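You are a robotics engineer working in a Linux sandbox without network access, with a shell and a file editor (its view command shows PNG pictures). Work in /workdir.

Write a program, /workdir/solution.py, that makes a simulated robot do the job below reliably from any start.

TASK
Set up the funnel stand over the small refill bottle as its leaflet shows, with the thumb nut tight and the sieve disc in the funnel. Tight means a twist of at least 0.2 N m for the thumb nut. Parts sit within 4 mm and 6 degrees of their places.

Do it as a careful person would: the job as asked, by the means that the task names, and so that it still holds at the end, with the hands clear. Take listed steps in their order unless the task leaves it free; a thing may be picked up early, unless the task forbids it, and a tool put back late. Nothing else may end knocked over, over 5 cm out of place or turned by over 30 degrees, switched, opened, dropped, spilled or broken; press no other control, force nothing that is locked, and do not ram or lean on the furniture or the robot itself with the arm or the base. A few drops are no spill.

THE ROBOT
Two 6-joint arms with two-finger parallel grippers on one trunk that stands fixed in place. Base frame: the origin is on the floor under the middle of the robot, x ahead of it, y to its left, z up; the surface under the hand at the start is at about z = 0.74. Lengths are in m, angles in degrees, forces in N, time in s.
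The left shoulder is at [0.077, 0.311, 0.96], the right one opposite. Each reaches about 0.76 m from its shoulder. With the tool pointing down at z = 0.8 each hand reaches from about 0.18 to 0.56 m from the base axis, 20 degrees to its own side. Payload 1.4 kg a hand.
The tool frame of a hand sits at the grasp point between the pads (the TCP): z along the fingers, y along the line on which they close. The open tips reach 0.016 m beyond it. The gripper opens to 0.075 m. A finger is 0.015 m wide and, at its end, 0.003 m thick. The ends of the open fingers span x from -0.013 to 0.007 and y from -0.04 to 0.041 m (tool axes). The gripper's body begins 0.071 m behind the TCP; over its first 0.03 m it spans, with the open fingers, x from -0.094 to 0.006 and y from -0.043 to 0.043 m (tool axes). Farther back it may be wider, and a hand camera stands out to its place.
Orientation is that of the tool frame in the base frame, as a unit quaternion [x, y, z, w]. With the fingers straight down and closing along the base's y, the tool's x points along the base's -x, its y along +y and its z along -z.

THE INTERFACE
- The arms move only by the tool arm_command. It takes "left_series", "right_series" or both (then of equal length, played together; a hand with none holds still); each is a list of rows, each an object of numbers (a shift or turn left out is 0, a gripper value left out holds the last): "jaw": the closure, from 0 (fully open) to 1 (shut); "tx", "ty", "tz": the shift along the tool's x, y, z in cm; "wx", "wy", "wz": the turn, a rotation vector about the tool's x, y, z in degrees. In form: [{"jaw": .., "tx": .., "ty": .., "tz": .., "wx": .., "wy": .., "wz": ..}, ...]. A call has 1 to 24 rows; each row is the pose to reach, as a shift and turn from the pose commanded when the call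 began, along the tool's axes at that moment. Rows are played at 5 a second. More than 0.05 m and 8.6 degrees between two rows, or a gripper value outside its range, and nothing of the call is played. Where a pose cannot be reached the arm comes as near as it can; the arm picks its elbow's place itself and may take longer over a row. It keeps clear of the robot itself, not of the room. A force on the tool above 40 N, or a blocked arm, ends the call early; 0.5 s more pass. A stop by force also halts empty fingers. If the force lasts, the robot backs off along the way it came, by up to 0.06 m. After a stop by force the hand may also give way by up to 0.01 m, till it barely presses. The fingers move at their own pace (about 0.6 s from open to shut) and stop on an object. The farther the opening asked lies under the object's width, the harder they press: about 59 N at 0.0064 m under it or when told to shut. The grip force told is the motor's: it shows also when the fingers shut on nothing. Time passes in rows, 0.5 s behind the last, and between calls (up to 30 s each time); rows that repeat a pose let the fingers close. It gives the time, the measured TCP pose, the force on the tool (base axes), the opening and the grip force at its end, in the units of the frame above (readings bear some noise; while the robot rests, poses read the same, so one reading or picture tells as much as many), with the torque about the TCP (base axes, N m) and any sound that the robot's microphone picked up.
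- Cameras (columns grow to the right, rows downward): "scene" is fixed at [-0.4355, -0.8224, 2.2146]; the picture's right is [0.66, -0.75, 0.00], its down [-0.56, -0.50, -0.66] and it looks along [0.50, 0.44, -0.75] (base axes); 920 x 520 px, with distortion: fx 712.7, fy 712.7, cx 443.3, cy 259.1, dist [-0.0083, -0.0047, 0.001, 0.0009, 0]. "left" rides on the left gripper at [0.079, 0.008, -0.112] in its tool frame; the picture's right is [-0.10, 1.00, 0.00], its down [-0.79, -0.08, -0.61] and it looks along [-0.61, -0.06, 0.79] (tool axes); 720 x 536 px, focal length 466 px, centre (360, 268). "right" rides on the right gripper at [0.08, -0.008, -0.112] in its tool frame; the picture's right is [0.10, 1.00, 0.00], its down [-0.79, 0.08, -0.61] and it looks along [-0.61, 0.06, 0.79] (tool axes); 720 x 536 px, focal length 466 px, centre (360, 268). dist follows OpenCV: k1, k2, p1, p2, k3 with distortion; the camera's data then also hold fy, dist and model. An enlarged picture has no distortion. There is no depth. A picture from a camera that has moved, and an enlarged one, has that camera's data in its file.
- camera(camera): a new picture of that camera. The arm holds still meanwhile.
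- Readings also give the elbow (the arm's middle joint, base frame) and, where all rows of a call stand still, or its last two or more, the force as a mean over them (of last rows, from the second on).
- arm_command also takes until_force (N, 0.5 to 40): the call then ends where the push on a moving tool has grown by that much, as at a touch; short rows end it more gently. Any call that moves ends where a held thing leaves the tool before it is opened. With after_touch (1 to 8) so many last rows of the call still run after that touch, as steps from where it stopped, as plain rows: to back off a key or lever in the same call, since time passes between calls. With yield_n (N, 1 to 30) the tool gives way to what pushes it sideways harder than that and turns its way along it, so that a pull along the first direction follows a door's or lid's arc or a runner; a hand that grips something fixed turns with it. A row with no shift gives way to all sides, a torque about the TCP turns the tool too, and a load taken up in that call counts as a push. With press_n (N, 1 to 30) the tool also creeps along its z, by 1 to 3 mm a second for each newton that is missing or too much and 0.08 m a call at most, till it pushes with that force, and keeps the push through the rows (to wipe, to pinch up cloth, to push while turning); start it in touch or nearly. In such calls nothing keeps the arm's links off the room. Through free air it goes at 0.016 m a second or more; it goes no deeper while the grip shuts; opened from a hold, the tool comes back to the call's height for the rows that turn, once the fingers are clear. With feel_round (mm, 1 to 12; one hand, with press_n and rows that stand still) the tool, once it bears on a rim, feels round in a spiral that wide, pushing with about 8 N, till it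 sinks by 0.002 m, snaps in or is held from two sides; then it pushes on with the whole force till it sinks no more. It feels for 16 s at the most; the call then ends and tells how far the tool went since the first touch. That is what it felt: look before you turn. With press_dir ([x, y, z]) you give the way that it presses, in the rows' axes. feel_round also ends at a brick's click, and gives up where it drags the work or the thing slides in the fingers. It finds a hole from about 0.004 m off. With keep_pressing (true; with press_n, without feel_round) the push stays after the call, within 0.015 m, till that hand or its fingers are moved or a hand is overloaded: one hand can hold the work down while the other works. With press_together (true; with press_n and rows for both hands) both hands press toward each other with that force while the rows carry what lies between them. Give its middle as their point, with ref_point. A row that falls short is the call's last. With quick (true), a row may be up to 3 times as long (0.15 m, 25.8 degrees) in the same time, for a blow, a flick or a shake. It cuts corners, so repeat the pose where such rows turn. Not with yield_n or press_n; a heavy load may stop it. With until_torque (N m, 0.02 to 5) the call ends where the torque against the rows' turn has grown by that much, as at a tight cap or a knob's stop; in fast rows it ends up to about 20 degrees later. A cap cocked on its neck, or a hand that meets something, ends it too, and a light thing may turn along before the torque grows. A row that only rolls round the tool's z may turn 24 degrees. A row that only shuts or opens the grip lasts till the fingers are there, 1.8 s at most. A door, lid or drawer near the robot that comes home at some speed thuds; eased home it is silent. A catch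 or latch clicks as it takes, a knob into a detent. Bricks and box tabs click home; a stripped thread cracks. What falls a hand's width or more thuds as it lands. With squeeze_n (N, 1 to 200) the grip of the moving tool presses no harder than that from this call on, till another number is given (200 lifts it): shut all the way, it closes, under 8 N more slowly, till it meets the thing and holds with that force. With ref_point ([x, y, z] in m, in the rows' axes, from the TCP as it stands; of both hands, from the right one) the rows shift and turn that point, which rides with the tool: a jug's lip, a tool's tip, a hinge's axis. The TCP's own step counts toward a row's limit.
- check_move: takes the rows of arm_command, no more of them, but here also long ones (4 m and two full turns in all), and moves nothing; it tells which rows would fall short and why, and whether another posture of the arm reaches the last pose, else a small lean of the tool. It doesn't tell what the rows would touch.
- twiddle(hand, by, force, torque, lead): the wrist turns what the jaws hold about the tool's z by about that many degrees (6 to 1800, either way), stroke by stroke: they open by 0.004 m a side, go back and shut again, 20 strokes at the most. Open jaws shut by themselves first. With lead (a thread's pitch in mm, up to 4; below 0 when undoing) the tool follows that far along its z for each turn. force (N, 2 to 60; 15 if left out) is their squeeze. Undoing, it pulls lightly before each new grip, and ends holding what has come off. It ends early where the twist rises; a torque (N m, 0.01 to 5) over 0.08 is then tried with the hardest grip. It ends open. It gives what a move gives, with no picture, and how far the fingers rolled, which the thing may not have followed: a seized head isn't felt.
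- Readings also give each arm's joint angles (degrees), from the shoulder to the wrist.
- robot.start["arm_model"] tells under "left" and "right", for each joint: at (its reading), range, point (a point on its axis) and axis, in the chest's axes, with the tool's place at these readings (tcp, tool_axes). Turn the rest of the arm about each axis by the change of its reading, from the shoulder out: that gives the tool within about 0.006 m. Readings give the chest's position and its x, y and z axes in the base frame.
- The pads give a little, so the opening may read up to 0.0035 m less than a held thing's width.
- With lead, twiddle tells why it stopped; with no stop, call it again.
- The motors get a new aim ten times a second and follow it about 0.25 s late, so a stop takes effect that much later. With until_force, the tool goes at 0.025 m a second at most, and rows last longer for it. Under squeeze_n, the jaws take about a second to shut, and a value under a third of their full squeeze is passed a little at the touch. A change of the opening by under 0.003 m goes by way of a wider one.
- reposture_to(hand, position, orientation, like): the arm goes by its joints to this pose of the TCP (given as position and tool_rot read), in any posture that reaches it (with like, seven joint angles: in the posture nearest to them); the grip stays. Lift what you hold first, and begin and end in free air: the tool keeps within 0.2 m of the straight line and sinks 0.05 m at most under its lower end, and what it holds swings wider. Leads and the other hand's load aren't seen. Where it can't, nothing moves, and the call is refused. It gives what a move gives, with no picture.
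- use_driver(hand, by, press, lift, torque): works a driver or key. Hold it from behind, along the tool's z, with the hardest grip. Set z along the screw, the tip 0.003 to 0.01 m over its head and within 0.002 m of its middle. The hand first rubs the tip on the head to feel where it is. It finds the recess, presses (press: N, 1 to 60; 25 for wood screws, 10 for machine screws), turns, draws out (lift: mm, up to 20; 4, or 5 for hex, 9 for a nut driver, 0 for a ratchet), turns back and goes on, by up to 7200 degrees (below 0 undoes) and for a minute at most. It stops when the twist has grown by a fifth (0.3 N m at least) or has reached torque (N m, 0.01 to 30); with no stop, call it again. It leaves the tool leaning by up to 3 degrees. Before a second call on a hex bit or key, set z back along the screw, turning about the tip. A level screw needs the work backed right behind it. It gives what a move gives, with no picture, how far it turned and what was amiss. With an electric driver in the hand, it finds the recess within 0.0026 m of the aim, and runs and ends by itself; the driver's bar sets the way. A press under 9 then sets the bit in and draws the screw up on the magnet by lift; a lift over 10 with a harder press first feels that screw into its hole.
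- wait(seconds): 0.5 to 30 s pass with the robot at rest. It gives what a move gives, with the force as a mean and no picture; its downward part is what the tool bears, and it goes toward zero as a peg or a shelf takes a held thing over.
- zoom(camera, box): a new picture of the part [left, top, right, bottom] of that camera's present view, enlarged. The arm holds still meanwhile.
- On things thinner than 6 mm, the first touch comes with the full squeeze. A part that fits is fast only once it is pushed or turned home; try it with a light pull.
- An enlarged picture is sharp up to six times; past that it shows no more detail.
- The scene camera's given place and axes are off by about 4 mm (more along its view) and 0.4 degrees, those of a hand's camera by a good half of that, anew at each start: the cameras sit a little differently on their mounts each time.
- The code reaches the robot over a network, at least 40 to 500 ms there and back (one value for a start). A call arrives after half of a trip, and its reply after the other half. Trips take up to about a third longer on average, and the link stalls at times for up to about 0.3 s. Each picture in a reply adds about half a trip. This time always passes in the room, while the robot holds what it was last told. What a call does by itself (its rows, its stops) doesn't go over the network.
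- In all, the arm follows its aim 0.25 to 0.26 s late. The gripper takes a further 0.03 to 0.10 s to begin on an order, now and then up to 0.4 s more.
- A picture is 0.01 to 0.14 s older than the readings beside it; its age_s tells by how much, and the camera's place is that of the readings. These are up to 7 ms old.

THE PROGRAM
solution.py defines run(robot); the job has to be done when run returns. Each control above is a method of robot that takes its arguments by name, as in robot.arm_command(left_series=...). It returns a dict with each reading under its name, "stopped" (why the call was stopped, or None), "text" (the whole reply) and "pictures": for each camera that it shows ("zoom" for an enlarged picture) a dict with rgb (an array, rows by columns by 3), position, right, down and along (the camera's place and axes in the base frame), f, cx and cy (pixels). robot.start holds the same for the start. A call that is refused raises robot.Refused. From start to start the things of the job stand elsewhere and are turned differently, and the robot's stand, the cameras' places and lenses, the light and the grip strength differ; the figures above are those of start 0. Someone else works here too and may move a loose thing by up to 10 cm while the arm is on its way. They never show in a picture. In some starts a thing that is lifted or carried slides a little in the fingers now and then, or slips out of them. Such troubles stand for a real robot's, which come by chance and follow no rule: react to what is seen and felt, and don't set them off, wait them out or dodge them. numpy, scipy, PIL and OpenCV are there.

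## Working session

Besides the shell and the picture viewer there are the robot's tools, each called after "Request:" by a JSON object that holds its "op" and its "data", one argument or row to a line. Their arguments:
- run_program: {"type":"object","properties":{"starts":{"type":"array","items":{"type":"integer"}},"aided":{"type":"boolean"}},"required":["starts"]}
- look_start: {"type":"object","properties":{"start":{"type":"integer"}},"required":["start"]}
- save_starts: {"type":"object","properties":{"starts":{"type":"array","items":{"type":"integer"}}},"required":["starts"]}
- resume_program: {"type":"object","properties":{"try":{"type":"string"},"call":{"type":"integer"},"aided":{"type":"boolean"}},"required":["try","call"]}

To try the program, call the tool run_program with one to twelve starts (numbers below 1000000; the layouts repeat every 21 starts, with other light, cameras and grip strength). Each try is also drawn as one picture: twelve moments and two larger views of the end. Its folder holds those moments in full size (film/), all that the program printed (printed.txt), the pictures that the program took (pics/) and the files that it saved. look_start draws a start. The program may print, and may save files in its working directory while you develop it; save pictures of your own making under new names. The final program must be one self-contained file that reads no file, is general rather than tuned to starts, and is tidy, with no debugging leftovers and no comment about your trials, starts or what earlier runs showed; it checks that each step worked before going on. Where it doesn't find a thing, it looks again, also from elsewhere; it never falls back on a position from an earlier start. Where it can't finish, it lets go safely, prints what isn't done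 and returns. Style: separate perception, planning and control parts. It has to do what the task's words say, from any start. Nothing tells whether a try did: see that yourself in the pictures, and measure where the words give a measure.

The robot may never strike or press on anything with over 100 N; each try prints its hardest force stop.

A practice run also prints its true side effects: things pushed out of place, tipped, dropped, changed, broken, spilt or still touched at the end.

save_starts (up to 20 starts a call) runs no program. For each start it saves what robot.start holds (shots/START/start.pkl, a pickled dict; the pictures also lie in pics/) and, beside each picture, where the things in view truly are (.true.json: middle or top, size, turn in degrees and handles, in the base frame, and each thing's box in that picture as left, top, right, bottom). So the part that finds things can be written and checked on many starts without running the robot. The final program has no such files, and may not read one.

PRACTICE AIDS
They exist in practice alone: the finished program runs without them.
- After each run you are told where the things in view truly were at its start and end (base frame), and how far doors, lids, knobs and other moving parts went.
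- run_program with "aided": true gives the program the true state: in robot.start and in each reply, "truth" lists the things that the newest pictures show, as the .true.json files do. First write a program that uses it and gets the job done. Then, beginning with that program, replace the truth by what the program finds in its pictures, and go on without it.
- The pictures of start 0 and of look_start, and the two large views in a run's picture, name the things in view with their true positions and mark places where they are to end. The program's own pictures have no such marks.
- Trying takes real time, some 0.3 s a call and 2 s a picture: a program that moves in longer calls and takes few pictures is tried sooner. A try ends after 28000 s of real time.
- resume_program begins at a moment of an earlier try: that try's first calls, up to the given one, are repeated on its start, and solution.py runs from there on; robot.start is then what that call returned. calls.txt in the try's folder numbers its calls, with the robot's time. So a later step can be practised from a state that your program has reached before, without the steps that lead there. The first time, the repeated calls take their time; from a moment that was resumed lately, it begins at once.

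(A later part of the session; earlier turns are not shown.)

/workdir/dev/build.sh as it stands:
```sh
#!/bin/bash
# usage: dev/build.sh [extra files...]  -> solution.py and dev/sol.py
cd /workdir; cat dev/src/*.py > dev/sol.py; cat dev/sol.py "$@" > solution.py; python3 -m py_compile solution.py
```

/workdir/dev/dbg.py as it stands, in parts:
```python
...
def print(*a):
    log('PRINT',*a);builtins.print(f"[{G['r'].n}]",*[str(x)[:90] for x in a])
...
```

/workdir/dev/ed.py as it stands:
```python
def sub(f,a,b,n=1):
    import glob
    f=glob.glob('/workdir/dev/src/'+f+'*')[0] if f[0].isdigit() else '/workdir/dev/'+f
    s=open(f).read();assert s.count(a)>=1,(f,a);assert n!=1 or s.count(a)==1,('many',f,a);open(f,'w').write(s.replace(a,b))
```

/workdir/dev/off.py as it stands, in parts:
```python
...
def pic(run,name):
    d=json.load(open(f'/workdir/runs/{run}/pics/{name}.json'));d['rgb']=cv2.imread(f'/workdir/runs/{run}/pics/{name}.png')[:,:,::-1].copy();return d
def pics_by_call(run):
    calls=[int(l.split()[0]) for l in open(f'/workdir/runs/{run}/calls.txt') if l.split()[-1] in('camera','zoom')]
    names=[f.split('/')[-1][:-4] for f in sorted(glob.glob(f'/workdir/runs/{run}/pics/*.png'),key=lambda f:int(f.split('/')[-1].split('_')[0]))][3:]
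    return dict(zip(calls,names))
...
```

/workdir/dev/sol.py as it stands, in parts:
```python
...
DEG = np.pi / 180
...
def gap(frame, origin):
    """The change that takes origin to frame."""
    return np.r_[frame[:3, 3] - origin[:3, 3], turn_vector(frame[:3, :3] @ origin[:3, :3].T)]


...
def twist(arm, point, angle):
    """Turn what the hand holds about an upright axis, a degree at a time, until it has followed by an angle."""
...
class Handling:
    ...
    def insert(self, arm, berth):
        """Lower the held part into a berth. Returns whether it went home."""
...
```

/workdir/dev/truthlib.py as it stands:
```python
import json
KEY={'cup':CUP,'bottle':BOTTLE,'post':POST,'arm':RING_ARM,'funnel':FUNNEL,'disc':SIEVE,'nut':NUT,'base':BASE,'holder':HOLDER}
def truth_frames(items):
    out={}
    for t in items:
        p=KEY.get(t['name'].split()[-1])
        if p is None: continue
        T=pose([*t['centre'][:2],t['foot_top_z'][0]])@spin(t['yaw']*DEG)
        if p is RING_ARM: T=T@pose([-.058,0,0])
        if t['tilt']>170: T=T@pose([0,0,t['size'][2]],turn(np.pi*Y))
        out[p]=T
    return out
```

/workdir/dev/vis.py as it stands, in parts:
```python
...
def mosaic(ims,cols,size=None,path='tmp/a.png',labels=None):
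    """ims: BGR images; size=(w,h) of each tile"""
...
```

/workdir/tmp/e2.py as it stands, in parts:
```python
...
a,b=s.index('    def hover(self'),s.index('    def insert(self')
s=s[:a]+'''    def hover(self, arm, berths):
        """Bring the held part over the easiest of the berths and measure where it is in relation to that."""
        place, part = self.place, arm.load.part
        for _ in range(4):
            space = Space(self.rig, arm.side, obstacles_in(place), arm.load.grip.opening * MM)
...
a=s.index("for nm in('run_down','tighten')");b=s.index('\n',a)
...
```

```bash
cd /workdir; python3 - <<'E'
import sys;sys.path.insert(0,'dev')
from ed import sub
sub('70',"""MOST_SKEW = 1.3 * DEG       # of the ring arm, which has play on the post; the ring moves 1.7 mm with each degree
POST_PLAY = 2.2 * DEG       # how far the post turns in its socket, to spring back when it is let go
""","""MOST_SKEW = 1.1 * DEG       # of the ring arm, which has play on the post; the ring moves 1.7 mm with each degree
POST_PLAY = 2.5 * DEG       # in its socket; tightening the nut leaves the post at the clockwise end of it
POST_RETURN = 0.7 * DEG     # how far the post comes back from there once it is loaded
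""")
sub('70',"skew = gap(frame, home)[5]\n","skew = gap(frame, home)[5] + POST_RETURN\n")
sub('70',"twist(arm, home[:3, 3], -skew - np.sign(skew) * POST_PLAY)","twist(arm, home[:3, 3], POST_PLAY - skew if skew < 0 else -skew)")
E
dev/build.sh dev/dbg.py; sed -n 1,60p dev/src/30_vision.py; cat dev/src/32_finding.py
```

```text
# ======================================================================================
# Perception: pictures, and fitting shapes to their edges
# ======================================================================================

def camera_frame(picture):
    axes = np.c_[picture["right"], picture["down"], picture["along"]]
    return pose(picture["position"], Rotation.from_matrix(axes).as_matrix())


class View:
    """A picture with the best guess of where it was taken, and of what is in the way in it."""

    def __init__(self, camera, picture):
        self.camera = camera
        self.told = self.frame = camera_frame(picture)
        self.focal = np.array([picture["f"], picture.get("fy", picture["f"])])
        self.centre = np.array([picture["cx"], picture["cy"]]) - 0.5
        self.rgb = np.asarray(picture["rgb"], np.uint8)
        if picture.get("dist") is not None:
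            lens = np.r_[np.c_[np.diag(self.focal), self.centre], [Z]]
            self.rgb = cv2.undistort(self.rgb, lens, np.array(picture["dist"], float))
        self.soft = cv2.GaussianBlur(self.rgb.astype(np.float32) + 12, (0, 0), 0.8)
        self.size = np.array(self.rgb.shape[1::-1])
        self.hands, self.screens, self.table_colour = [], [], None

    @property
    def eye(self):
        return self.frame[:3, 3]

    def pixels(self, points):
        local = (np.asarray(points) - self.eye) @ self.frame[:3, :3]
        return local[..., :2] / np.maximum(local[..., 2:], 1e-4) * self.focal + self.centre

    def scale(self, point):
        """Pixels per metre at a point."""
        return self.focal[0] / max(0.03, (point - self.eye) @ self.frame[:3, 2])

    def shows(self, points, screens=()):
        pixels = self.pixels(points)
        shown = ((pixels > 3) & (pixels < self.size - 4)).all(1)
        for shape, frame in [*self.screens, *screens]:
            back = inv(frame)
            shown[shown] = ~shape.hides(carry(back, self.eye), carry(back, points[shown]))
        return shown


class Outline:
    """Where a shape's edges are expected in a view."""

    def __init__(self, shape, frame, view, screens, spacing=7):
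        step = max(spacing / view.scale(carry(frame, shape.middle)), 1.0 * MM)
        points, directions, weights = shape.contour(carry(inv(frame), view.eye), step)
        points, directions = carry(frame, points), directions @ frame[:3, :3].T
        shown = view.shows(points, screens)
        self.view, self.points, self.weights = view, points[shown], weights[shown]
        self.share = self.weights.sum() / max(weights.sum(), 1e-9)
        self.pixels = view.pixels(self.points)
        self.tangents = unit(view.pixels(self.points + directions[shown] * 1e-4) - self.pixels)


# ======================================================================================
# Perception: finding things on the table by colour and form
# ======================================================================================

def table_grid(step, far=0.74):
    x, y = np.meshgrid(np.arange(0.17, far, step), np.arange(-0.68, 0.5, step))
    return np.dstack([x, y, np.full(x.shape, TABLE)])


WORK_AREA = table_grid(0.04).reshape(-1, 3)
ON_TABLE = belief([10, 10, 3], [1, 1, 8])
ANYHOW = belief(12, 10)
# How much higher a part may lie that has fallen on or against another thing, and how it may be tipped.
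PERCHES = (0, 0.02)
TIPPINGS = np.vstack([0 * X, turn(np.outer(np.arange(6) * 60 * DEG, Z)) @ X * 22 * DEG])


def table_colour(view, screens):
    """The logarithm of the table's colour; None if the view shows too little of it."""
    points = table_grid(0.012, 0.64).reshape(-1, 3)
    points = points[view.shows(points, screens)]
    if len(points) < 60:
        return None
    colours = np.log(sample(view.soft, view.pixels(points)[None])[0])
    return np.median(colours[colours.sum(1) >= np.median(colours.sum(1))], 0)


def colour_map(view, colour, points, screens):
    """Which points of a grid show a colour. The table is the reference, so the light does not matter."""
    if view.table_colour is None:
        return np.zeros(points.shape[:2], np.float32)
    red, green, blue = np.moveaxis(np.log(sample(view.soft, view.pixels(points))) - view.table_colour, -1, 0)
    mask = cv2.inRange(np.dstack([red - green, blue - green, (red + green + blue) / 3]), *zip(*colour)) > 0
    mask[mask] = view.shows(points[mask], screens)
    return mask.astype(np.float32)


def shadow(shape, frame, eye, centre, step, half):
    """The part of a level grid around centre that a shape covers, as seen from eye."""
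    rays = shape.facing(carry(inv(frame), eye))[0] @ frame[:3, :3].T
    corners = (eye - centre + rays * (centre[2] - eye[2]) / rays[..., 2:])[..., :2] / step + half
    image = np.zeros((2 * half + 1, 2 * half + 1), np.uint8)
    for quad in (corners * 16).astype(np.int32):
        cv2.fillConvexPoly(image, quad, 1, shift=4)
    return image.astype(np.float32)


def suspects(part, view, screens, level):
    """Resting poses at a level over the table where a view has the part's colour in its form, with their likeness."""
    patch = part.patch or part.shape
    step = patch.radius / 16
    rise = carry(part.lying(part.rests[0], np.pi)[0], patch.middle)[2] - TABLE
    grid = table_grid(step, 0.9 if part is LEAFLET else 0.76) + (rise + level) * Z
    mask = colour_map(view, part.colour, grid, screens)
    blobs = cv2.GaussianBlur(mask, (0, 0), 7) - cv2.GaussianBlur(mask, (0, 0), 14)
    peaks = np.argwhere((blobs == cv2.dilate(blobs, np.ones((21, 21)))) & (blobs > 0.04))
    mask, found = np.pad(mask, 38), []
    for row, column in sorted(peaks, key=lambda peak: -blobs[tuple(peak)])[:5]:
        window, centre = mask[row:row + 77, column:column + 77], grid[row, column]
        for rest in part.rests:
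            frames = shifted(part.lying(rest, 10 * DEG), centre - (TABLE + rise) * Z)
            matches = np.array([cv2.matchTemplate(window, shadow(patch, frame, view.eye, centre, step, 24),
                                                  cv2.TM_CCOEFF_NORMED) for frame in frames])
            for _ in range(min(2, len(frames))):
                i, y, x = np.unravel_index(matches.argmax(), matches.shape)
                found.append((matches[i, y, x], shifted(frames[i], np.array([x - 14, y - 14, 0]) * step)))
                matches[np.arange(i - 6, i + 7) % len(frames)] = -1
    return [(likeness, frame) for likeness, frame in found if likeness > 0.4]


def has_colour(part, frame, view, screens):
    """Whether a view shows the part's colour where the part would be."""
    patch, eye = part.patch or part.shape, carry(inv(frame), view.eye)
    faces, normals = patch.facing(eye)
    if not len(faces):
        return True
    points, areas = carry(frame, eye + faces.mean(1)), -dot(normals, unit(faces.mean(1)))
    areas = areas * view.shows(points, screens)
    maps = [colour_map(view, colour, points[None], screens)[0] for colour in (part.colour, part.shade) if colour]
    return np.max(maps, 0) @ areas >= 0.25 * areas.sum()


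def rim_contrast(frame, view):
    """How much the rim stands out from what lies within it, at the end of the cup that faces a camera."""
    height = 18 if carry(inv(frame), view.eye)[2] > CUP.shape.middle[2] else 0
    circles = turned([(27, height, 0, 0), (23, height, 0, 0)])[0]
    rim, within = np.log(sample(view.soft, view.pixels(carry(frame, circles))))
    return np.percentile(contrast(rim - within), 75)


def rightly_ended(part, found, view, screens):
    """A fit, or the one with the part end for end if the view speaks for that."""
    middle = carry(found.frame, part.shape.middle)
    ended = fit(part.shape, pivoted(found.frame, middle, np.pi * found.frame[:3, 0]), view, ON_TABLE, screens, 0.005)
    if part is CUP:
        rise = unit(view.eye - middle) @ found.frame[:3, 2]
        rim = rim_contrast(max(found, ended, key=lambda either: either.score).frame, view)
        wrong = (rise > 0.1 and rim < 0.11) or (rise < -0.1 and rim > 0.16)
    else:
        wrong = ended.evidence > 1.1 * abs(found.evidence) and ended.score > found.score - 0.03
    return ended if wrong else found


def usualness(part, frame):
    """1 for a pose that is tilted as the part's first way of resting is, and less for others."""
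    return 1 if abs(angle_between(frame[:3, 2], Z) - abs(part.rests[0][0]) * DEG) < 20 * DEG else 0.85


def nearest_rest(part, frame):
    """The pose on the table that is most like this one."""
    tilt = angle_between(frame[:3, 2], Z)
    rest, height = min(part.rests, key=lambda rest: abs(abs(rest[0]) * DEG - tilt))
    righting = turn(unit(np.cross(Z, frame[:3, 2])) * (abs(rest) * DEG - tilt))
    return pose([*frame[:2, 3], TABLE + height * MM], righting @ frame[:3, :3])


def is_free(part, frame, others):
    """Whether none of the other things is there."""
    middle = carry(frame, part.shape.middle)
    return all(Obstacle(thing.bulk, place).distance(middle) > 0 for thing, place in others.items())


def likely_poses(part, views, others, prior, levels=(0,), tippings=TIPPINGS[:1]):
    """The few distinct poses, starting from suspects at these levels, at which the part fits one of the views best."""
    screens = [(thing.shape, frame) for thing, frame in others.items()]
    ranked = [(likeness * usualness(part, frame), frame, view) for view in views for level in levels
              for likeness, frame in suspects(part, view, screens, level) if is_free(part, frame, others)]
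    fits, frames = [], []
    for _, frame, view in sorted(ranked, key=lambda suspect: -suspect[0])[:24 // len(levels)]:
        middle = carry(frame, part.shape.middle)
        for tipping in tippings @ along(view.eye, middle)[:3, :3].T:
            fits.append(fit(part.shape, pivoted(frame, middle, tipping), view, prior, screens, 0.008))
    for found in sorted(fits, key=lambda found: -found.evidence):
        if found.score > 0.5 and not any(part.near(found.frame, frame, 12, 10) for frame in frames):
            frames.append(found.frame)
    return frames[:3]


def weigh(part, frame, views, screens, prior):
    """How much the views speak for a part being about at a pose, and the pose that they then agree on."""
    fits = {view: fit(part.shape, frame, view, prior, screens, 0.015, (0.005,)) for view in views
            if Outline(part.shape, frame, view, screens, 20).share > 0.25}
    for view, found in fits.items():
        found.score *= 1 if has_colour(part, found.frame, view, screens) else 0.5
    evidence, length, share = np.reshape([(f.evidence, f.length, f.share) for f in fits.values()], (-1, 3)).sum(0)
    if evidence <= 0.11 * length or share <= 0.4:
        return 0, None
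    sightings = [(found.frame, loosened(trust(part, view, found), astray(view, frame)))
                 for view, found in fits.items() if found.score > 0.55]
    return evidence * usualness(part, frame), fused(part, frame, prior / 4, sightings)[0]


def locate(part, views, others, guesses=(), prior=ON_TABLE, fallen=False):
    """Where a part is, going by all these views; None if they do not show it.

    It may be on the table or at one of the guesses, and if it has fallen, also on or against other things.
    """
    screens = [(thing.shape, frame) for thing, frame in others.items()]
    frames = [*likely_poses(part, views, others, prior), *guesses]
    verdicts = [weigh(part, frame, views, screens, prior) for frame in frames]
    if fallen:
        for frame in likely_poses(part, views, others, ANYHOW, PERCHES, TIPPINGS):
            evidence, frame = weigh(part, frame, views, screens, 4 * ANYHOW)
            verdicts.append((0.9 * evidence, frame))
    return max(verdicts, key=lambda verdict: verdict[0], default=(0, None))[1]
```

```bash
cd /workdir; dev/build.sh; cp -r dev/src tmp/src_042; cp solution.py tmp/solution_042.py; wc -l solution.py; grep -n "open(\|pickle\|truth\|import " solution.py; awk 'length>120' solution.py | wc -l
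```

```text
2361 solution.py
7:import itertools
8:from contextlib import suppress
9:from dataclasses import dataclass, replace
11:import cv2
12:import numpy as np
13:from numpy.linalg import inv, norm
14:from scipy.spatial.transform import Rotation
0
```

Request:
{"op": "run_program", "data": {
  "starts": [200,201,202,203,204,205,206,207,208,209,210,211],
  "aided": false
}}

```text
start 200: the program ran to its end; ended at 920 s after 494 calls; force stops 0; side effects: none; picture: runs/042_start200/film.png
truly, at the start (base frame, m): drip cup middle [0.35, -0.09, 0.749], turned 167.0 degrees; small refill bottle middle [0.569, -0.264, 0.802], turned -44.0 degrees; square post middle [0.564, 0.1, 0.849], turned -99.0 degrees; ring arm middle [0.259, 0.145, 0.746], turned -141.0 degrees; small orange funnel middle [0.4, 0.241, 0.779], turned -72.0 degrees; sieve disc middle [0.397, -0.512, 0.755], turned 51.0 degrees; thumb nut middle [0.326, -0.26, 0.747], turned 41.0 degrees; funnel stand base middle [0.47, -0.1, 0.774], turned -90.0 degrees; funnel holder middle [0.572, 0.149, 0.78], turned -99.0 degrees
truly, at the end (base frame, m): drip cup middle [0.471, -0.135, 0.767], turned 107.0 degrees; small refill bottle middle [0.472, -0.134, 0.823], turned 17.0 degrees; square post middle [0.47, -0.041, 0.853], turned -90.0 degrees; ring arm middle [0.47, -0.099, 0.926], turned -90.0 degrees; small orange funnel middle [0.471, -0.136, 0.909], turned -161.0 degrees; sieve disc middle [0.47, -0.136, 0.949], turned 170.0 degrees; thumb nut middle [0.47, -0.041, 0.94], turned 103.0 degrees
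The funnel stand is set up.

start 201: the program ran to its end; ended at 1102 s after 603 calls; force stops 0; side effects: none; picture: runs/042_start201/film.png
truly, at the start (base frame, m): drip cup middle [0.331, -0.043, 0.749], turned -94.0 degrees; small refill bottle middle [0.382, -0.134, 0.802], turned 110.0 degrees; square post middle [0.49, 0.173, 0.849], turned -109.0 degrees; ring arm middle [0.302, 0.132, 0.746], turned 78.0 degrees; small orange funnel middle [0.568, 0.218, 0.779], turned -42.0 degrees; sieve disc middle [0.522, -0.286, 0.755], turned -36.0 degrees; thumb nut middle [0.693, 0.159, 0.747], turned -124.0 degrees; funnel holder middle [0.506, 0.22, 0.78], turned -109.0 degrees
truly, at the end (base frame, m): drip cup middle [0.521, -0.135, 0.767], turned -79.0 degrees; small refill bottle middle [0.52, -0.135, 0.823], turned 50.0 degrees; square post middle [0.52, -0.041, 0.853], turned -90.0 degrees; ring arm middle [0.52, -0.099, 0.926], turned -90.0 degrees; small orange funnel middle [0.519, -0.136, 0.909], turned -42.0 degrees; sieve disc middle [0.518, -0.136, 0.949], turned 39.0 degrees; thumb nut middle [0.52, -0.041, 0.94], turned 160.0 degrees; funnel holder middle [0.505, 0.22, 0.78], turned -109.0 degrees
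Setback: the funnel is not where it was.
The funnel stand is set up.

start 202: the program ran to its end; ended at 1153 s after 571 calls; force stops 0; side effects: none; picture: runs/042_start202/film.png
truly, at the start (base frame, m): drip cup middle [0.397, -0.29, 0.749], turned -87.0 degrees; small refill bottle middle [0.312, -0.379, 0.802], turned 45.0 degrees; square post middle [0.697, 0.018, 0.849], turned -118.0 degrees; ring arm middle [0.515, 0.166, 0.746], turned 29.0 degrees; small orange funnel middle [0.479, 0.009, 0.779], turned -66.0 degrees; sieve disc middle [0.293, -0.17, 0.755], turned 111.0 degrees; thumb nut middle [0.393, -0.138, 0.747], turned -147.0 degrees; funnel stand base middle [0.509, -0.156, 0.774], turned -135.0 degrees; funnel stand leaflet middle [0.699, -0.346, 0.873], turned -135.0 degrees
truly, at the end (base frame, m): drip cup middle [0.485, -0.18, 0.767], turned -27.0 degrees; small refill bottle middle [0.485, -0.179, 0.823], turned 134.0 degrees; square post middle [0.551, -0.114, 0.853], turned -135.0 degrees; ring arm middle [0.51, -0.155, 0.926], turned -135.0 degrees; small orange funnel middle [0.484, -0.18, 0.909], turned -95.0 degrees; sieve disc middle [0.484, -0.179, 0.949], turned 37.0 degrees; thumb nut middle [0.551, -0.114, 0.94], turned -128.0 degrees
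Setback: the thumb nut is no longer in the fingers.
The funnel stand is set up.

start 203: the program ran to its end; ended at 1004 s after 505 calls; force stops 0; side effects: none; picture: runs/042_start203/film.png
truly, at the start (base frame, m): drip cup middle [0.317, 0.003, 0.749], turned -133.0 degrees; small refill bottle middle [0.39, -0.248, 0.802], turned 32.0 degrees; square post middle [0.528, 0.247, 0.849], turned -85.0 degrees; ring arm middle [0.26, 0.222, 0.746], turned 165.0 degrees; small orange funnel middle [0.39, 0.222, 0.779], turned 116.0 degrees; sieve disc middle [0.545, -0.298, 0.755], turned 150.0 degrees; thumb nut middle [0.633, 0.169, 0.747], turned -139.0 degrees; funnel holder middle [0.524, 0.297, 0.78], turned -85.0 degrees; funnel stand base middle [0.47, 0.0, 0.774], turned -90.0 degrees
truly, at the end (base frame, m): drip cup middle [0.471, -0.035, 0.767], turned -58.0 degrees; small refill bottle middle [0.471, -0.034, 0.823], turned 123.0 degrees; square post middle [0.47, 0.059, 0.853], turned -90.0 degrees; ring arm middle [0.469, 0.001, 0.926], turned -91.0 degrees; small orange funnel middle [0.468, -0.035, 0.909], turned 26.0 degrees; sieve disc middle [0.469, -0.036, 0.949], turned -136.0 degrees; thumb nut middle [0.47, 0.059, 0.94], turned 153.0 degrees; funnel holder middle [0.523, 0.297, 0.78], turned -86.0 degrees
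Setback: the ring arm is not where it was.
The funnel stand is set up.

start 204: the program ran to its end; ended at 1204 s after 627 calls; force stops 0; side effects: none; picture: runs/042_start204/film.png
truly, at the start (base frame, m): drip cup middle [0.374, 0.019, 0.749], turned -87.0 degrees; small refill bottle middle [0.49, -0.277, 0.802], turned 39.0 degrees; square post middle [0.56, 0.16, 0.849], turned -90.0 degrees; ring arm middle [0.421, 0.236, 0.746], turned 87.0 degrees; small orange funnel middle [0.484, 0.263, 0.779], turned 8.0 degrees; sieve disc middle [0.39, -0.199, 0.755], turned -17.0 degrees; thumb nut middle [0.506, 0.088, 0.747], turned 147.0 degrees; funnel stand base middle [0.52, -0.05, 0.774], turned -90.0 degrees
truly, at the end (base frame, m): drip cup middle [0.52, -0.085, 0.767], turned -147.0 degrees; small refill bottle middle [0.521, -0.084, 0.823], turned 98.0 degrees; square post middle [0.52, 0.009, 0.853], turned -90.0 degrees; ring arm middle [0.521, -0.049, 0.926], turned -90.0 degrees; small orange funnel middle [0.52, -0.086, 0.909], turned -22.0 degrees; sieve disc middle [0.521, -0.086, 0.949], turned -77.0 degrees; thumb nut middle [0.52, 0.009, 0.94], turned 118.0 degrees
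The funnel stand is set up.

start 205: the program ran to its end; ended at 1236 s after 556 calls; force stops 0; side effects: none; picture: runs/042_start205/film.png
truly, at the start (base frame, m): drip cup middle [0.517, -0.199, 0.749], turned 113.0 degrees; small refill bottle middle [0.526, -0.052, 0.802], turned 111.0 degrees; square post middle [0.49, 0.365, 0.849], turned -119.0 degrees; ring arm middle [0.364, 0.289, 0.746], turned 110.0 degrees; small orange funnel middle [0.368, 0.218, 0.779], turned -51.0 degrees; sieve disc middle [0.393, -0.116, 0.755], turned 172.0 degrees; thumb nut middle [0.364, 0.127, 0.747], turned -66.0 degrees; funnel holder middle [0.514, 0.409, 0.78], turned -119.0 degrees; funnel stand base middle [0.52, 0.1, 0.774], turned -90.0 degrees
truly, at the end (base frame, m): drip cup middle [0.521, 0.065, 0.767], turned -157.0 degrees; small refill bottle middle [0.522, 0.065, 0.823], turned 156.0 degrees; square post middle [0.52, 0.159, 0.853], turned 180.0 degrees; ring arm middle [0.52, 0.101, 0.926], turned -90.0 degrees; small orange funnel middle [0.519, 0.065, 0.909], turned -51.0 degrees; sieve disc middle [0.519, 0.066, 0.949], turned -144.0 degrees; thumb nut middle [0.52, 0.159, 0.94], turned -30.0 degrees; funnel holder middle [0.514, 0.409, 0.78], turned -119.0 degrees
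The funnel stand is set up.

start 206: the program ran to its end; ended at 1068 s after 572 calls; force stops 0; side effects: none; picture: runs/042_start206/film.png
truly, at the start (base frame, m): drip cup middle [0.568, -0.39, 0.749], turned 96.0 degrees; small refill bottle middle [0.48, -0.235, 0.802], turned -115.0 degrees; square post middle [0.536, 0.114, 0.849], turned -114.0 degrees; ring arm middle [0.393, 0.234, 0.746], turned -111.0 degrees; small orange funnel middle [0.39, 0.265, 0.779], turned 145.0 degrees; sieve disc middle [0.297, -0.334, 0.755], turned 57.0 degrees; thumb nut middle [0.374, -0.054, 0.747], turned -124.0 degrees; funnel stand base middle [0.47, -0.05, 0.774], turned -90.0 degrees; funnel holder middle [0.556, 0.16, 0.78], turned -114.0 degrees
truly, at the end (base frame, m): drip cup middle [0.469, -0.085, 0.767], turned 172.0 degrees; small refill bottle middle [0.469, -0.084, 0.823], turned -70.0 degrees; square post middle [0.47, 0.01, 0.853], turned -91.0 degrees; ring arm middle [0.469, -0.049, 0.926], turned -91.0 degrees; small orange funnel middle [0.468, -0.085, 0.91], turned 10.0 degrees; sieve disc middle [0.469, -0.084, 0.949], turned 162.0 degrees; thumb nut middle [0.47, 0.009, 0.94], turned -92.0 degrees
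The funnel stand is set up.

start 207: the program ran to its end; ended at 1012 s after 533 calls; force stops 0; side effects: none; picture: runs/042_start207/film.png
truly, at the start (base frame, m): drip cup middle [0.306, -0.076, 0.749], turned -132.0 degrees; small refill bottle middle [0.269, -0.25, 0.802], turned -116.0 degrees; square post middle [0.532, 0.162, 0.849], turned -81.0 degrees; ring arm middle [0.287, 0.068, 0.746], turned 132.0 degrees; small orange funnel middle [0.309, 0.204, 0.779], turned 0.0 degrees; sieve disc middle [0.455, -0.369, 0.755], turned 41.0 degrees; thumb nut middle [0.584, 0.087, 0.747], turned -103.0 degrees; funnel stand base middle [0.47, -0.05, 0.774], turned -90.0 degrees; funnel holder middle [0.524, 0.211, 0.78], turned -81.0 degrees
truly, at the end (base frame, m): drip cup middle [0.47, -0.084, 0.767], turned -27.0 degrees; small refill bottle middle [0.47, -0.083, 0.823], turned -41.0 degrees; square post middle [0.47, 0.009, 0.853], turned -90.0 degrees; ring arm middle [0.47, -0.049, 0.926], turned -90.0 degrees; small orange funnel middle [0.468, -0.086, 0.909], turned -60.0 degrees; sieve disc middle [0.468, -0.086, 0.949], turned 160.0 degrees; thumb nut middle [0.47, 0.009, 0.94], turned -175.0 degrees; funnel holder middle [0.524, 0.211, 0.78], turned -81.0 degrees
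The funnel stand is set up.

start 208: the program ran to its end; ended at 1198 s after 656 calls; force stops 0; side effects: none; picture: runs/042_start208/film.png
truly, at the start (base frame, m): drip cup middle [0.406, 0.113, 0.749], turned -76.0 degrees; small refill bottle middle [0.364, -0.181, 0.802], turned -175.0 degrees; square post middle [0.539, 0.119, 0.849], turned -107.0 degrees; ring arm middle [0.285, 0.169, 0.746], turned 127.0 degrees; small orange funnel middle [0.391, 0.249, 0.779], turned -50.0 degrees; sieve disc middle [0.527, -0.363, 0.755], turned 111.0 degrees; thumb nut middle [0.234, -0.074, 0.747], turned -88.0 degrees; funnel stand base middle [0.47, -0.05, 0.774], turned -90.0 degrees; funnel holder middle [0.553, 0.167, 0.78], turned -107.0 degrees
truly, at the end (base frame, m): drip cup middle [0.47, -0.085, 0.767], turned -151.0 degrees; small refill bottle middle [0.47, -0.084, 0.823], turned -113.0 degrees; square post middle [0.47, 0.009, 0.853], turned -90.0 degrees; ring arm middle [0.47, -0.049, 0.926], turned -90.0 degrees; small orange funnel middle [0.47, -0.087, 0.909], turned -140.0 degrees; sieve disc middle [0.469, -0.086, 0.949], turned -175.0 degrees; thumb nut middle [0.47, 0.009, 0.94], turned -53.0 degrees
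Setback: there is no free way for the right arm.
Setback: there is no free way for the right arm.
The funnel stand is set up.

start 209: the program ran to its end; ended at 1206 s after 606 calls; force stops 0; side effects: none; picture: runs/042_start209/film.png
truly, at the start (base frame, m): drip cup middle [0.414, -0.21, 0.749], turned -23.0 degrees; small refill bottle middle [0.547, -0.246, 0.802], turned 73.0 degrees; square post middle [0.564, 0.147, 0.849], turned -82.0 degrees; ring arm middle [0.387, 0.224, 0.746], turned 54.0 degrees; small orange funnel middle [0.571, 0.326, 0.779], turned -146.0 degrees; sieve disc middle [0.236, -0.217, 0.755], turned -174.0 degrees; thumb nut middle [0.363, 0.017, 0.747], turned 9.0 degrees; funnel stand base middle [0.47, -0.05, 0.774], turned -90.0 degrees; funnel holder middle [0.556, 0.197, 0.78], turned -82.0 degrees
truly, at the end (base frame, m): drip cup middle [0.47, -0.085, 0.767], turned 37.0 degrees; small refill bottle middle [0.47, -0.085, 0.823], turned 101.0 degrees; square post middle [0.47, 0.009, 0.853], turned -90.0 degrees; ring arm middle [0.471, -0.049, 0.926], turned -89.0 degrees; small orange funnel middle [0.472, -0.085, 0.909], turned 124.0 degrees; sieve disc middle [0.473, -0.085, 0.949], turned 111.0 degrees; thumb nut middle [0.47, 0.009, 0.94], turned 146.0 degrees
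Setback: the ring arm is no longer in the fingers.
Setback: the thumb nut is no longer in the fingers.
Setback: the fingers keep missing the thumb nut.
The funnel stand is set up.

start 210: the program ran to its end; ended at 353 s after 138 calls; force stops 0; side effects: none; picture: runs/042_start210/film.png
truly, at the start (base frame, m): drip cup middle [0.567, -0.464, 0.749], turned -38.0 degrees; small refill bottle middle [0.524, -0.285, 0.802], turned 33.0 degrees; square post middle [0.573, 0.097, 0.849], turned -66.0 degrees; ring arm middle [0.319, 0.047, 0.746], turned -179.0 degrees; small orange funnel middle [0.433, 0.21, 0.779], turned -97.0 degrees; sieve disc middle [0.292, -0.236, 0.755], turned -166.0 degrees; thumb nut middle [0.37, 0.231, 0.747], turned -61.0 degrees
truly, at the end (base frame, m): drip cup middle [0.52, -0.134, 0.767], turned 36.0 degrees; small refill bottle middle [0.52, -0.134, 0.823], turned 64.0 degrees; square post middle [0.612, -0.01, 0.754], turned -67.0 degrees; ring arm middle [0.319, 0.047, 0.746], turned -179.0 degrees; small orange funnel middle [0.433, 0.21, 0.779], turned -97.0 degrees; sieve disc middle [0.292, -0.236, 0.755], turned -166.0 degrees; thumb nut middle [0.37, 0.231, 0.747], turned -61.0 degrees
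Setback: the post cannot be put there as it is held.
Setback: the post cannot be put there as it is held.
Setback: the post cannot be put there as it is held.
Setback: the post cannot be put there as it is held.
Setback: the post cannot be put there as it is held.
Setback: the post cannot be put there as it is held.
Setback: the post cannot be put there as it is held.
Setback: the post cannot be put there as it is held.
Setback: the post cannot be put there as it is held.
Setback: the post cannot be put there as it is held.
Setback: the post cannot be put there as it is held.
Setback: the post cannot be put there as it is held.
Setback: the post cannot be put there as it is held.
Setback: the post cannot be put there as it is held.
Setback: the post cannot be put there as it is held.
Setback: the post cannot be put there as it is held.
Not in place: post, ring arm, thumb nut, funnel, sieve disc.

start 211: the program ran to its end; ended at 1035 s after 526 calls; force stops 0; side effects: none; picture: runs/042_start211/film.png
truly, at the start (base frame, m): drip cup middle [0.292, 0.0, 0.749], turned 112.0 degrees; small refill bottle middle [0.27, -0.125, 0.802], turned 117.0 degrees; square post middle [0.512, 0.251, 0.849], turned -83.0 degrees; ring arm middle [0.294, 0.173, 0.746], turned -111.0 degrees; small orange funnel middle [0.364, 0.249, 0.779], turned 73.0 degrees; sieve disc middle [0.406, -0.206, 0.755], turned -53.0 degrees; thumb nut middle [0.597, 0.166, 0.747], turned -99.0 degrees; funnel stand base middle [0.47, 0.0, 0.774], turned -90.0 degrees; funnel holder middle [0.506, 0.3, 0.78], turned -83.0 degrees
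truly, at the end (base frame, m): drip cup middle [0.47, -0.034, 0.767], turned -176.0 degrees; small refill bottle middle [0.471, -0.035, 0.823], turned 42.0 degrees; square post middle [0.47, 0.059, 0.853], turned -90.0 degrees; ring arm middle [0.471, 0.001, 0.926], turned -89.0 degrees; small orange funnel middle [0.472, -0.035, 0.909], turned 44.0 degrees; sieve disc middle [0.472, -0.034, 0.949], turned 21.0 degrees; thumb nut middle [0.47, 0.059, 0.94], turned -157.0 degrees; funnel holder middle [0.506, 0.3, 0.78], turned -83.0 degrees
Setback: the ring arm is not where it was.
The funnel stand is set up.
```

View /workdir/runs/042_start210/film.png

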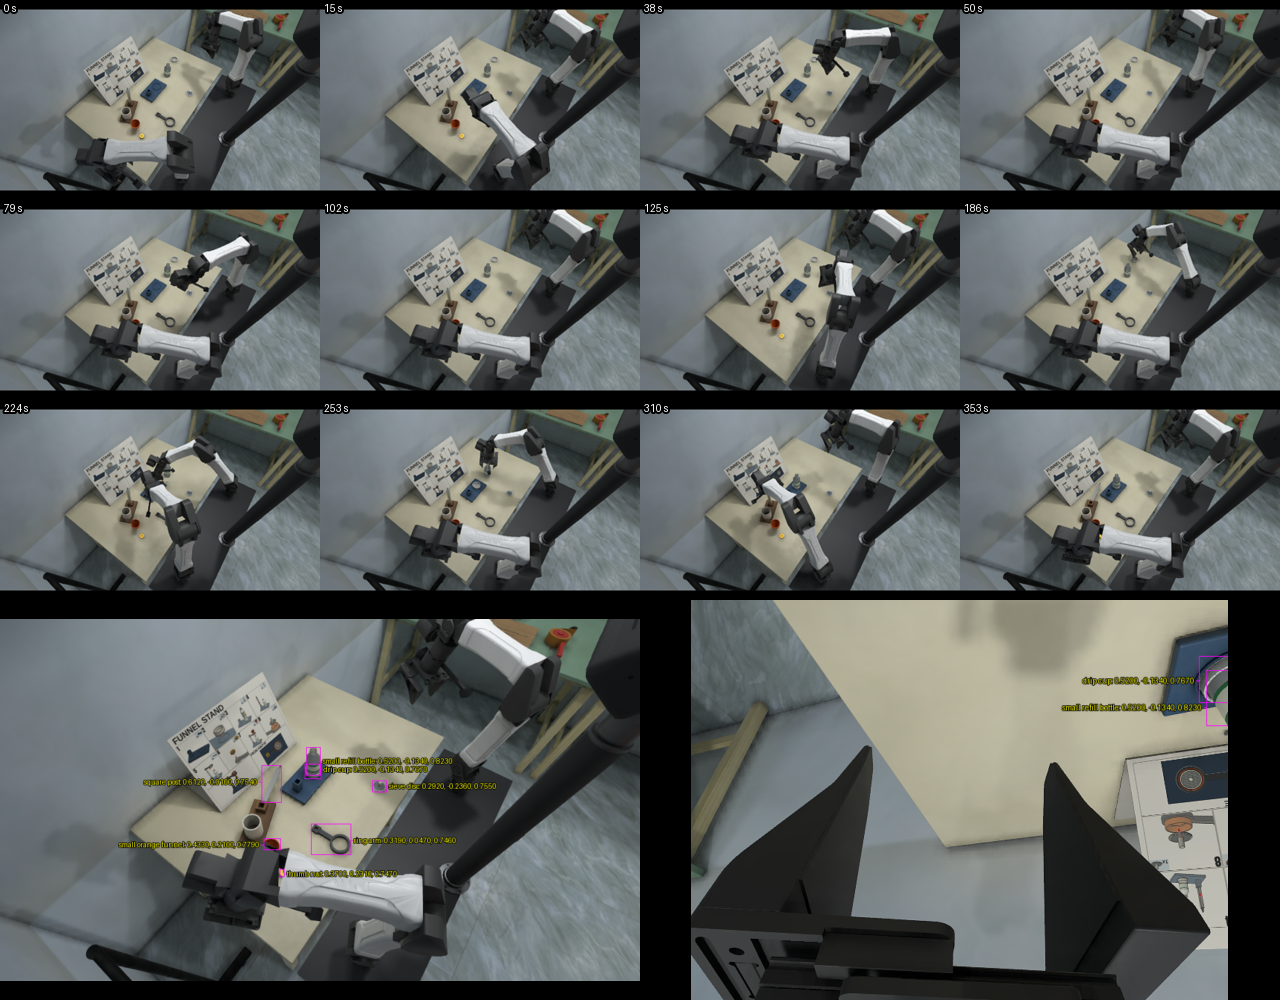

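```bash
cd /workdir; tail -32 runs/042_start210/calls.txt | tr '\n' ';'; ls runs/042_start210/pics/*.png | tail -12; cat tmp/s1.py
```

```text
107 297.0 s arm_command;108 298.1 s arm_command;109 299.7 s arm_command;110 301.6 s arm_command;111 302.0 s camera;112 302.6 s zoom;113 303.2 s zoom;114 309.5 s arm_command;115 312.8 s arm_command;116 318.6 s arm_command;117 319.8 s arm_command;118 320.2 s camera;119 322.1 s arm_command;120 322.5 s camera;121 324.4 s arm_command;122 325.9 s arm_command;123 326.9 s arm_command;124 328.0 s arm_command;125 329.1 s arm_command;126 330.8 s arm_command;127 332.5 s arm_command;128 332.9 s camera;129 334.5 s arm_command;130 334.8 s camera;131 336.6 s arm_command;132 336.9 s camera;133 339.2 s arm_command;134 340.3 s arm_command;135 342.0 s arm_command;136 343.7 s arm_command;137 349.4 s arm_command;138 352.7 s arm_command;runs/042_start210/pics/116_right.png
runs/042_start210/pics/121_zoom.png
runs/042_start210/pics/122_zoom.png
runs/042_start210/pics/123_right.png
runs/042_start210/pics/137_right.png
runs/042_start210/pics/138_zoom.png
runs/042_start210/pics/139_zoom.png
runs/042_start210/pics/145_left.png
runs/042_start210/pics/147_left.png
runs/042_start210/pics/156_left.png
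runs/042_start210/pics/158_left.png
runs/042_start210/pics/160_left.png
import sys;sys.path.insert(0,'/workdir/dev')
from off import *
run=sys.argv[1];m=pics_by_call(run);ims=[]
for c in [c for c in m if int(sys.argv[2])<=c<=int(sys.argv[3])][:20]:
    im=np.ascontiguousarray(pic(run,m[c])['rgb'][:,:,::-1]);cv2.putText(im,f'{c} {m[c]}',(5,40),0,1.2,(0,0,255),3);ims.append(im)
mosaic(ims,5,(380,280),'/workdir/tmp/a.png')
```

```bash
cd /workdir; python3 - <<'E'
import sys;sys.path.insert(0,'dev')
from off import *
run='042_start210';m=pics_by_call(run);ims=[]
for c in (118,120,128,130,132):
    im=np.ascontiguousarray(pic(run,m[c])['rgb'][:,:,::-1]);cv2.putText(im,f'{c} {m[c]}',(5,40),0,1.2,(0,0,255),3);ims.append(im)
mosaic(ims,3,(600,446),'/workdir/tmp/a.png')
E
```

```text
(no output)
```

View /workdir/tmp/a.png

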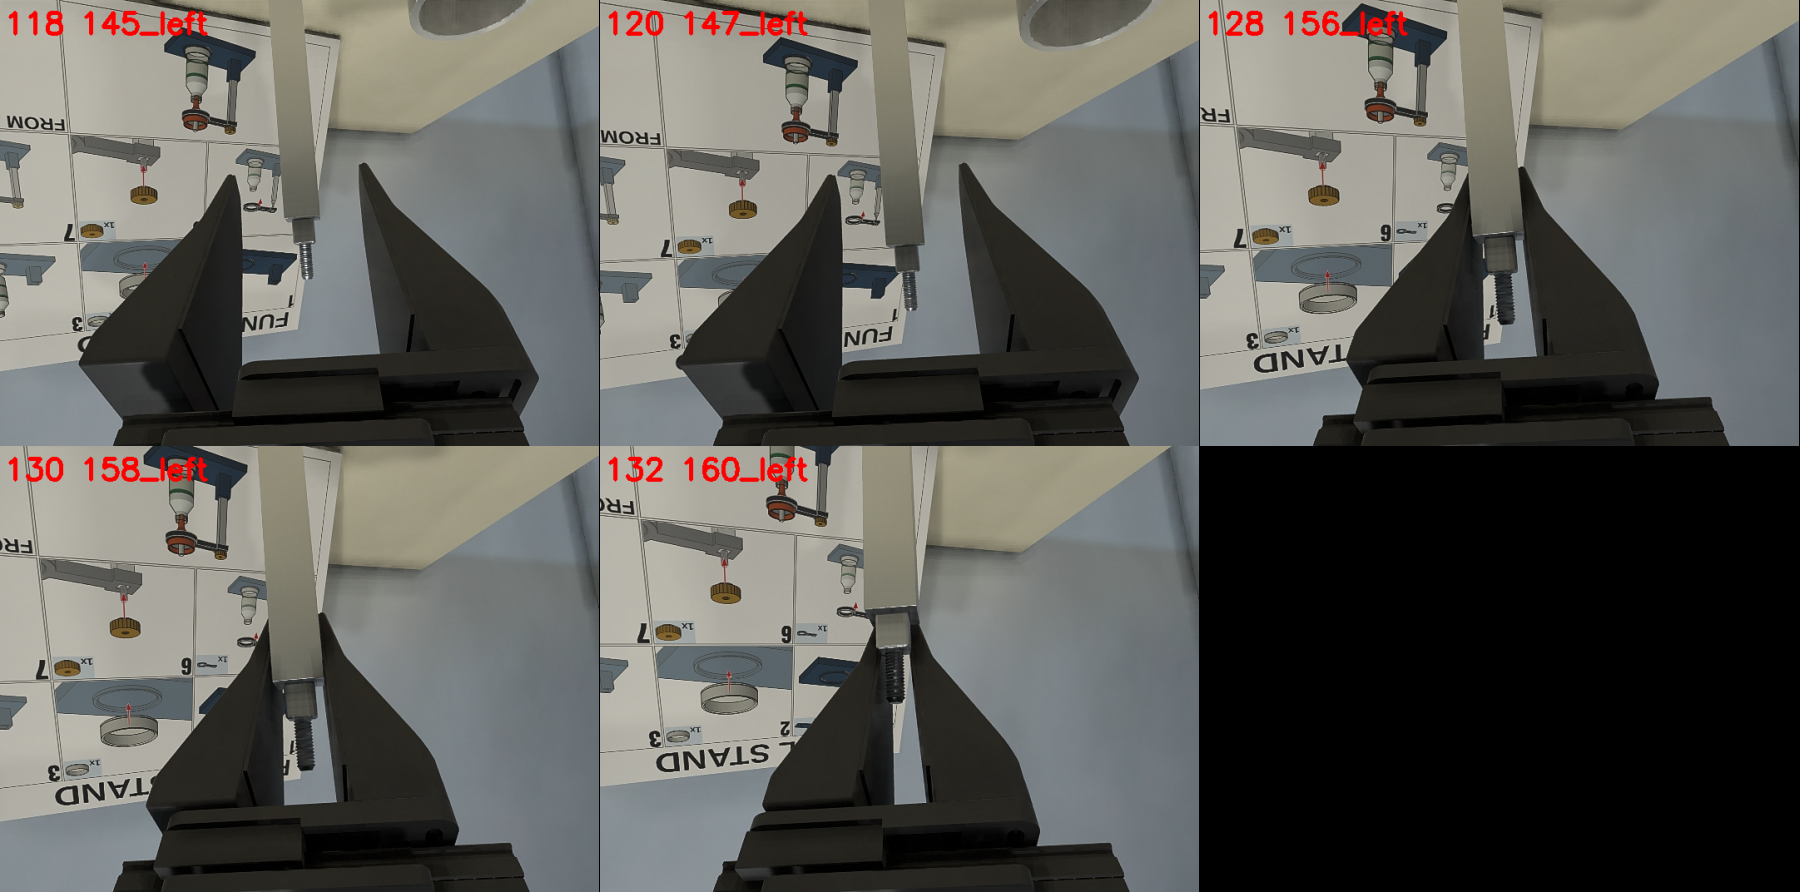

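Request:
{"op": "save_starts", "data": {
  "starts": [210,208]
}}

```text
shots/210: start.pkl, pics/000_scene.true.json, pics/000_right.true.json, pics/000_left.true.json
shots/208: start.pkl, pics/000_scene.true.json, pics/000_right.true.json, pics/000_left.true.json
```

```bash
cd /workdir; cat runs/042_start210/pics/160_left.json; echo; ls shots/210; python3 - <<'E'
import sys;sys.path.insert(0,'dev')
from off import *
print(pics_by_call('042_start210'))
E
```

```text
{"position": [0.4385, 0.0448, 0.9802], "right": [-0.3056, 0.9476, 0.0929], "down": [0.1323, -0.0544, 0.9897], "along": [0.9429, 0.3148, -0.1088], "f": 466.2, "cx": 360.0, "cy": 268.0, "age_s": 0.021}
pics
start.pkl
{3: '004_scene', 5: '006_left', 7: '009_left', 10: '013_left', 12: '016_left', 16: '021_right', 18: '024_right', 20: '027_right', 22: '029_right', 24: '032_right', 27: '036_right', 30: '041_right', 33: '045_right', 37: '051_left', 40: '055_left', 43: '059_left', 46: '063_left', 51: '070_right', 53: '072_right', 59: '079_right', 64: '085_zoom', 65: '086_zoom', 66: '087_right', 77: '099_right', 78: '100_zoom', 79: '101_zoom', 84: '107_right', 86: '110_right', 92: '116_right', 96: '121_zoom', 97: '122_zoom', 98: '123_right', 111: '137_right', 112: '138_zoom', 113: '139_zoom', 118: '145_left', 120: '147_left', 128: '156_left', 130: '158_left', 132: '160_left'}
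```

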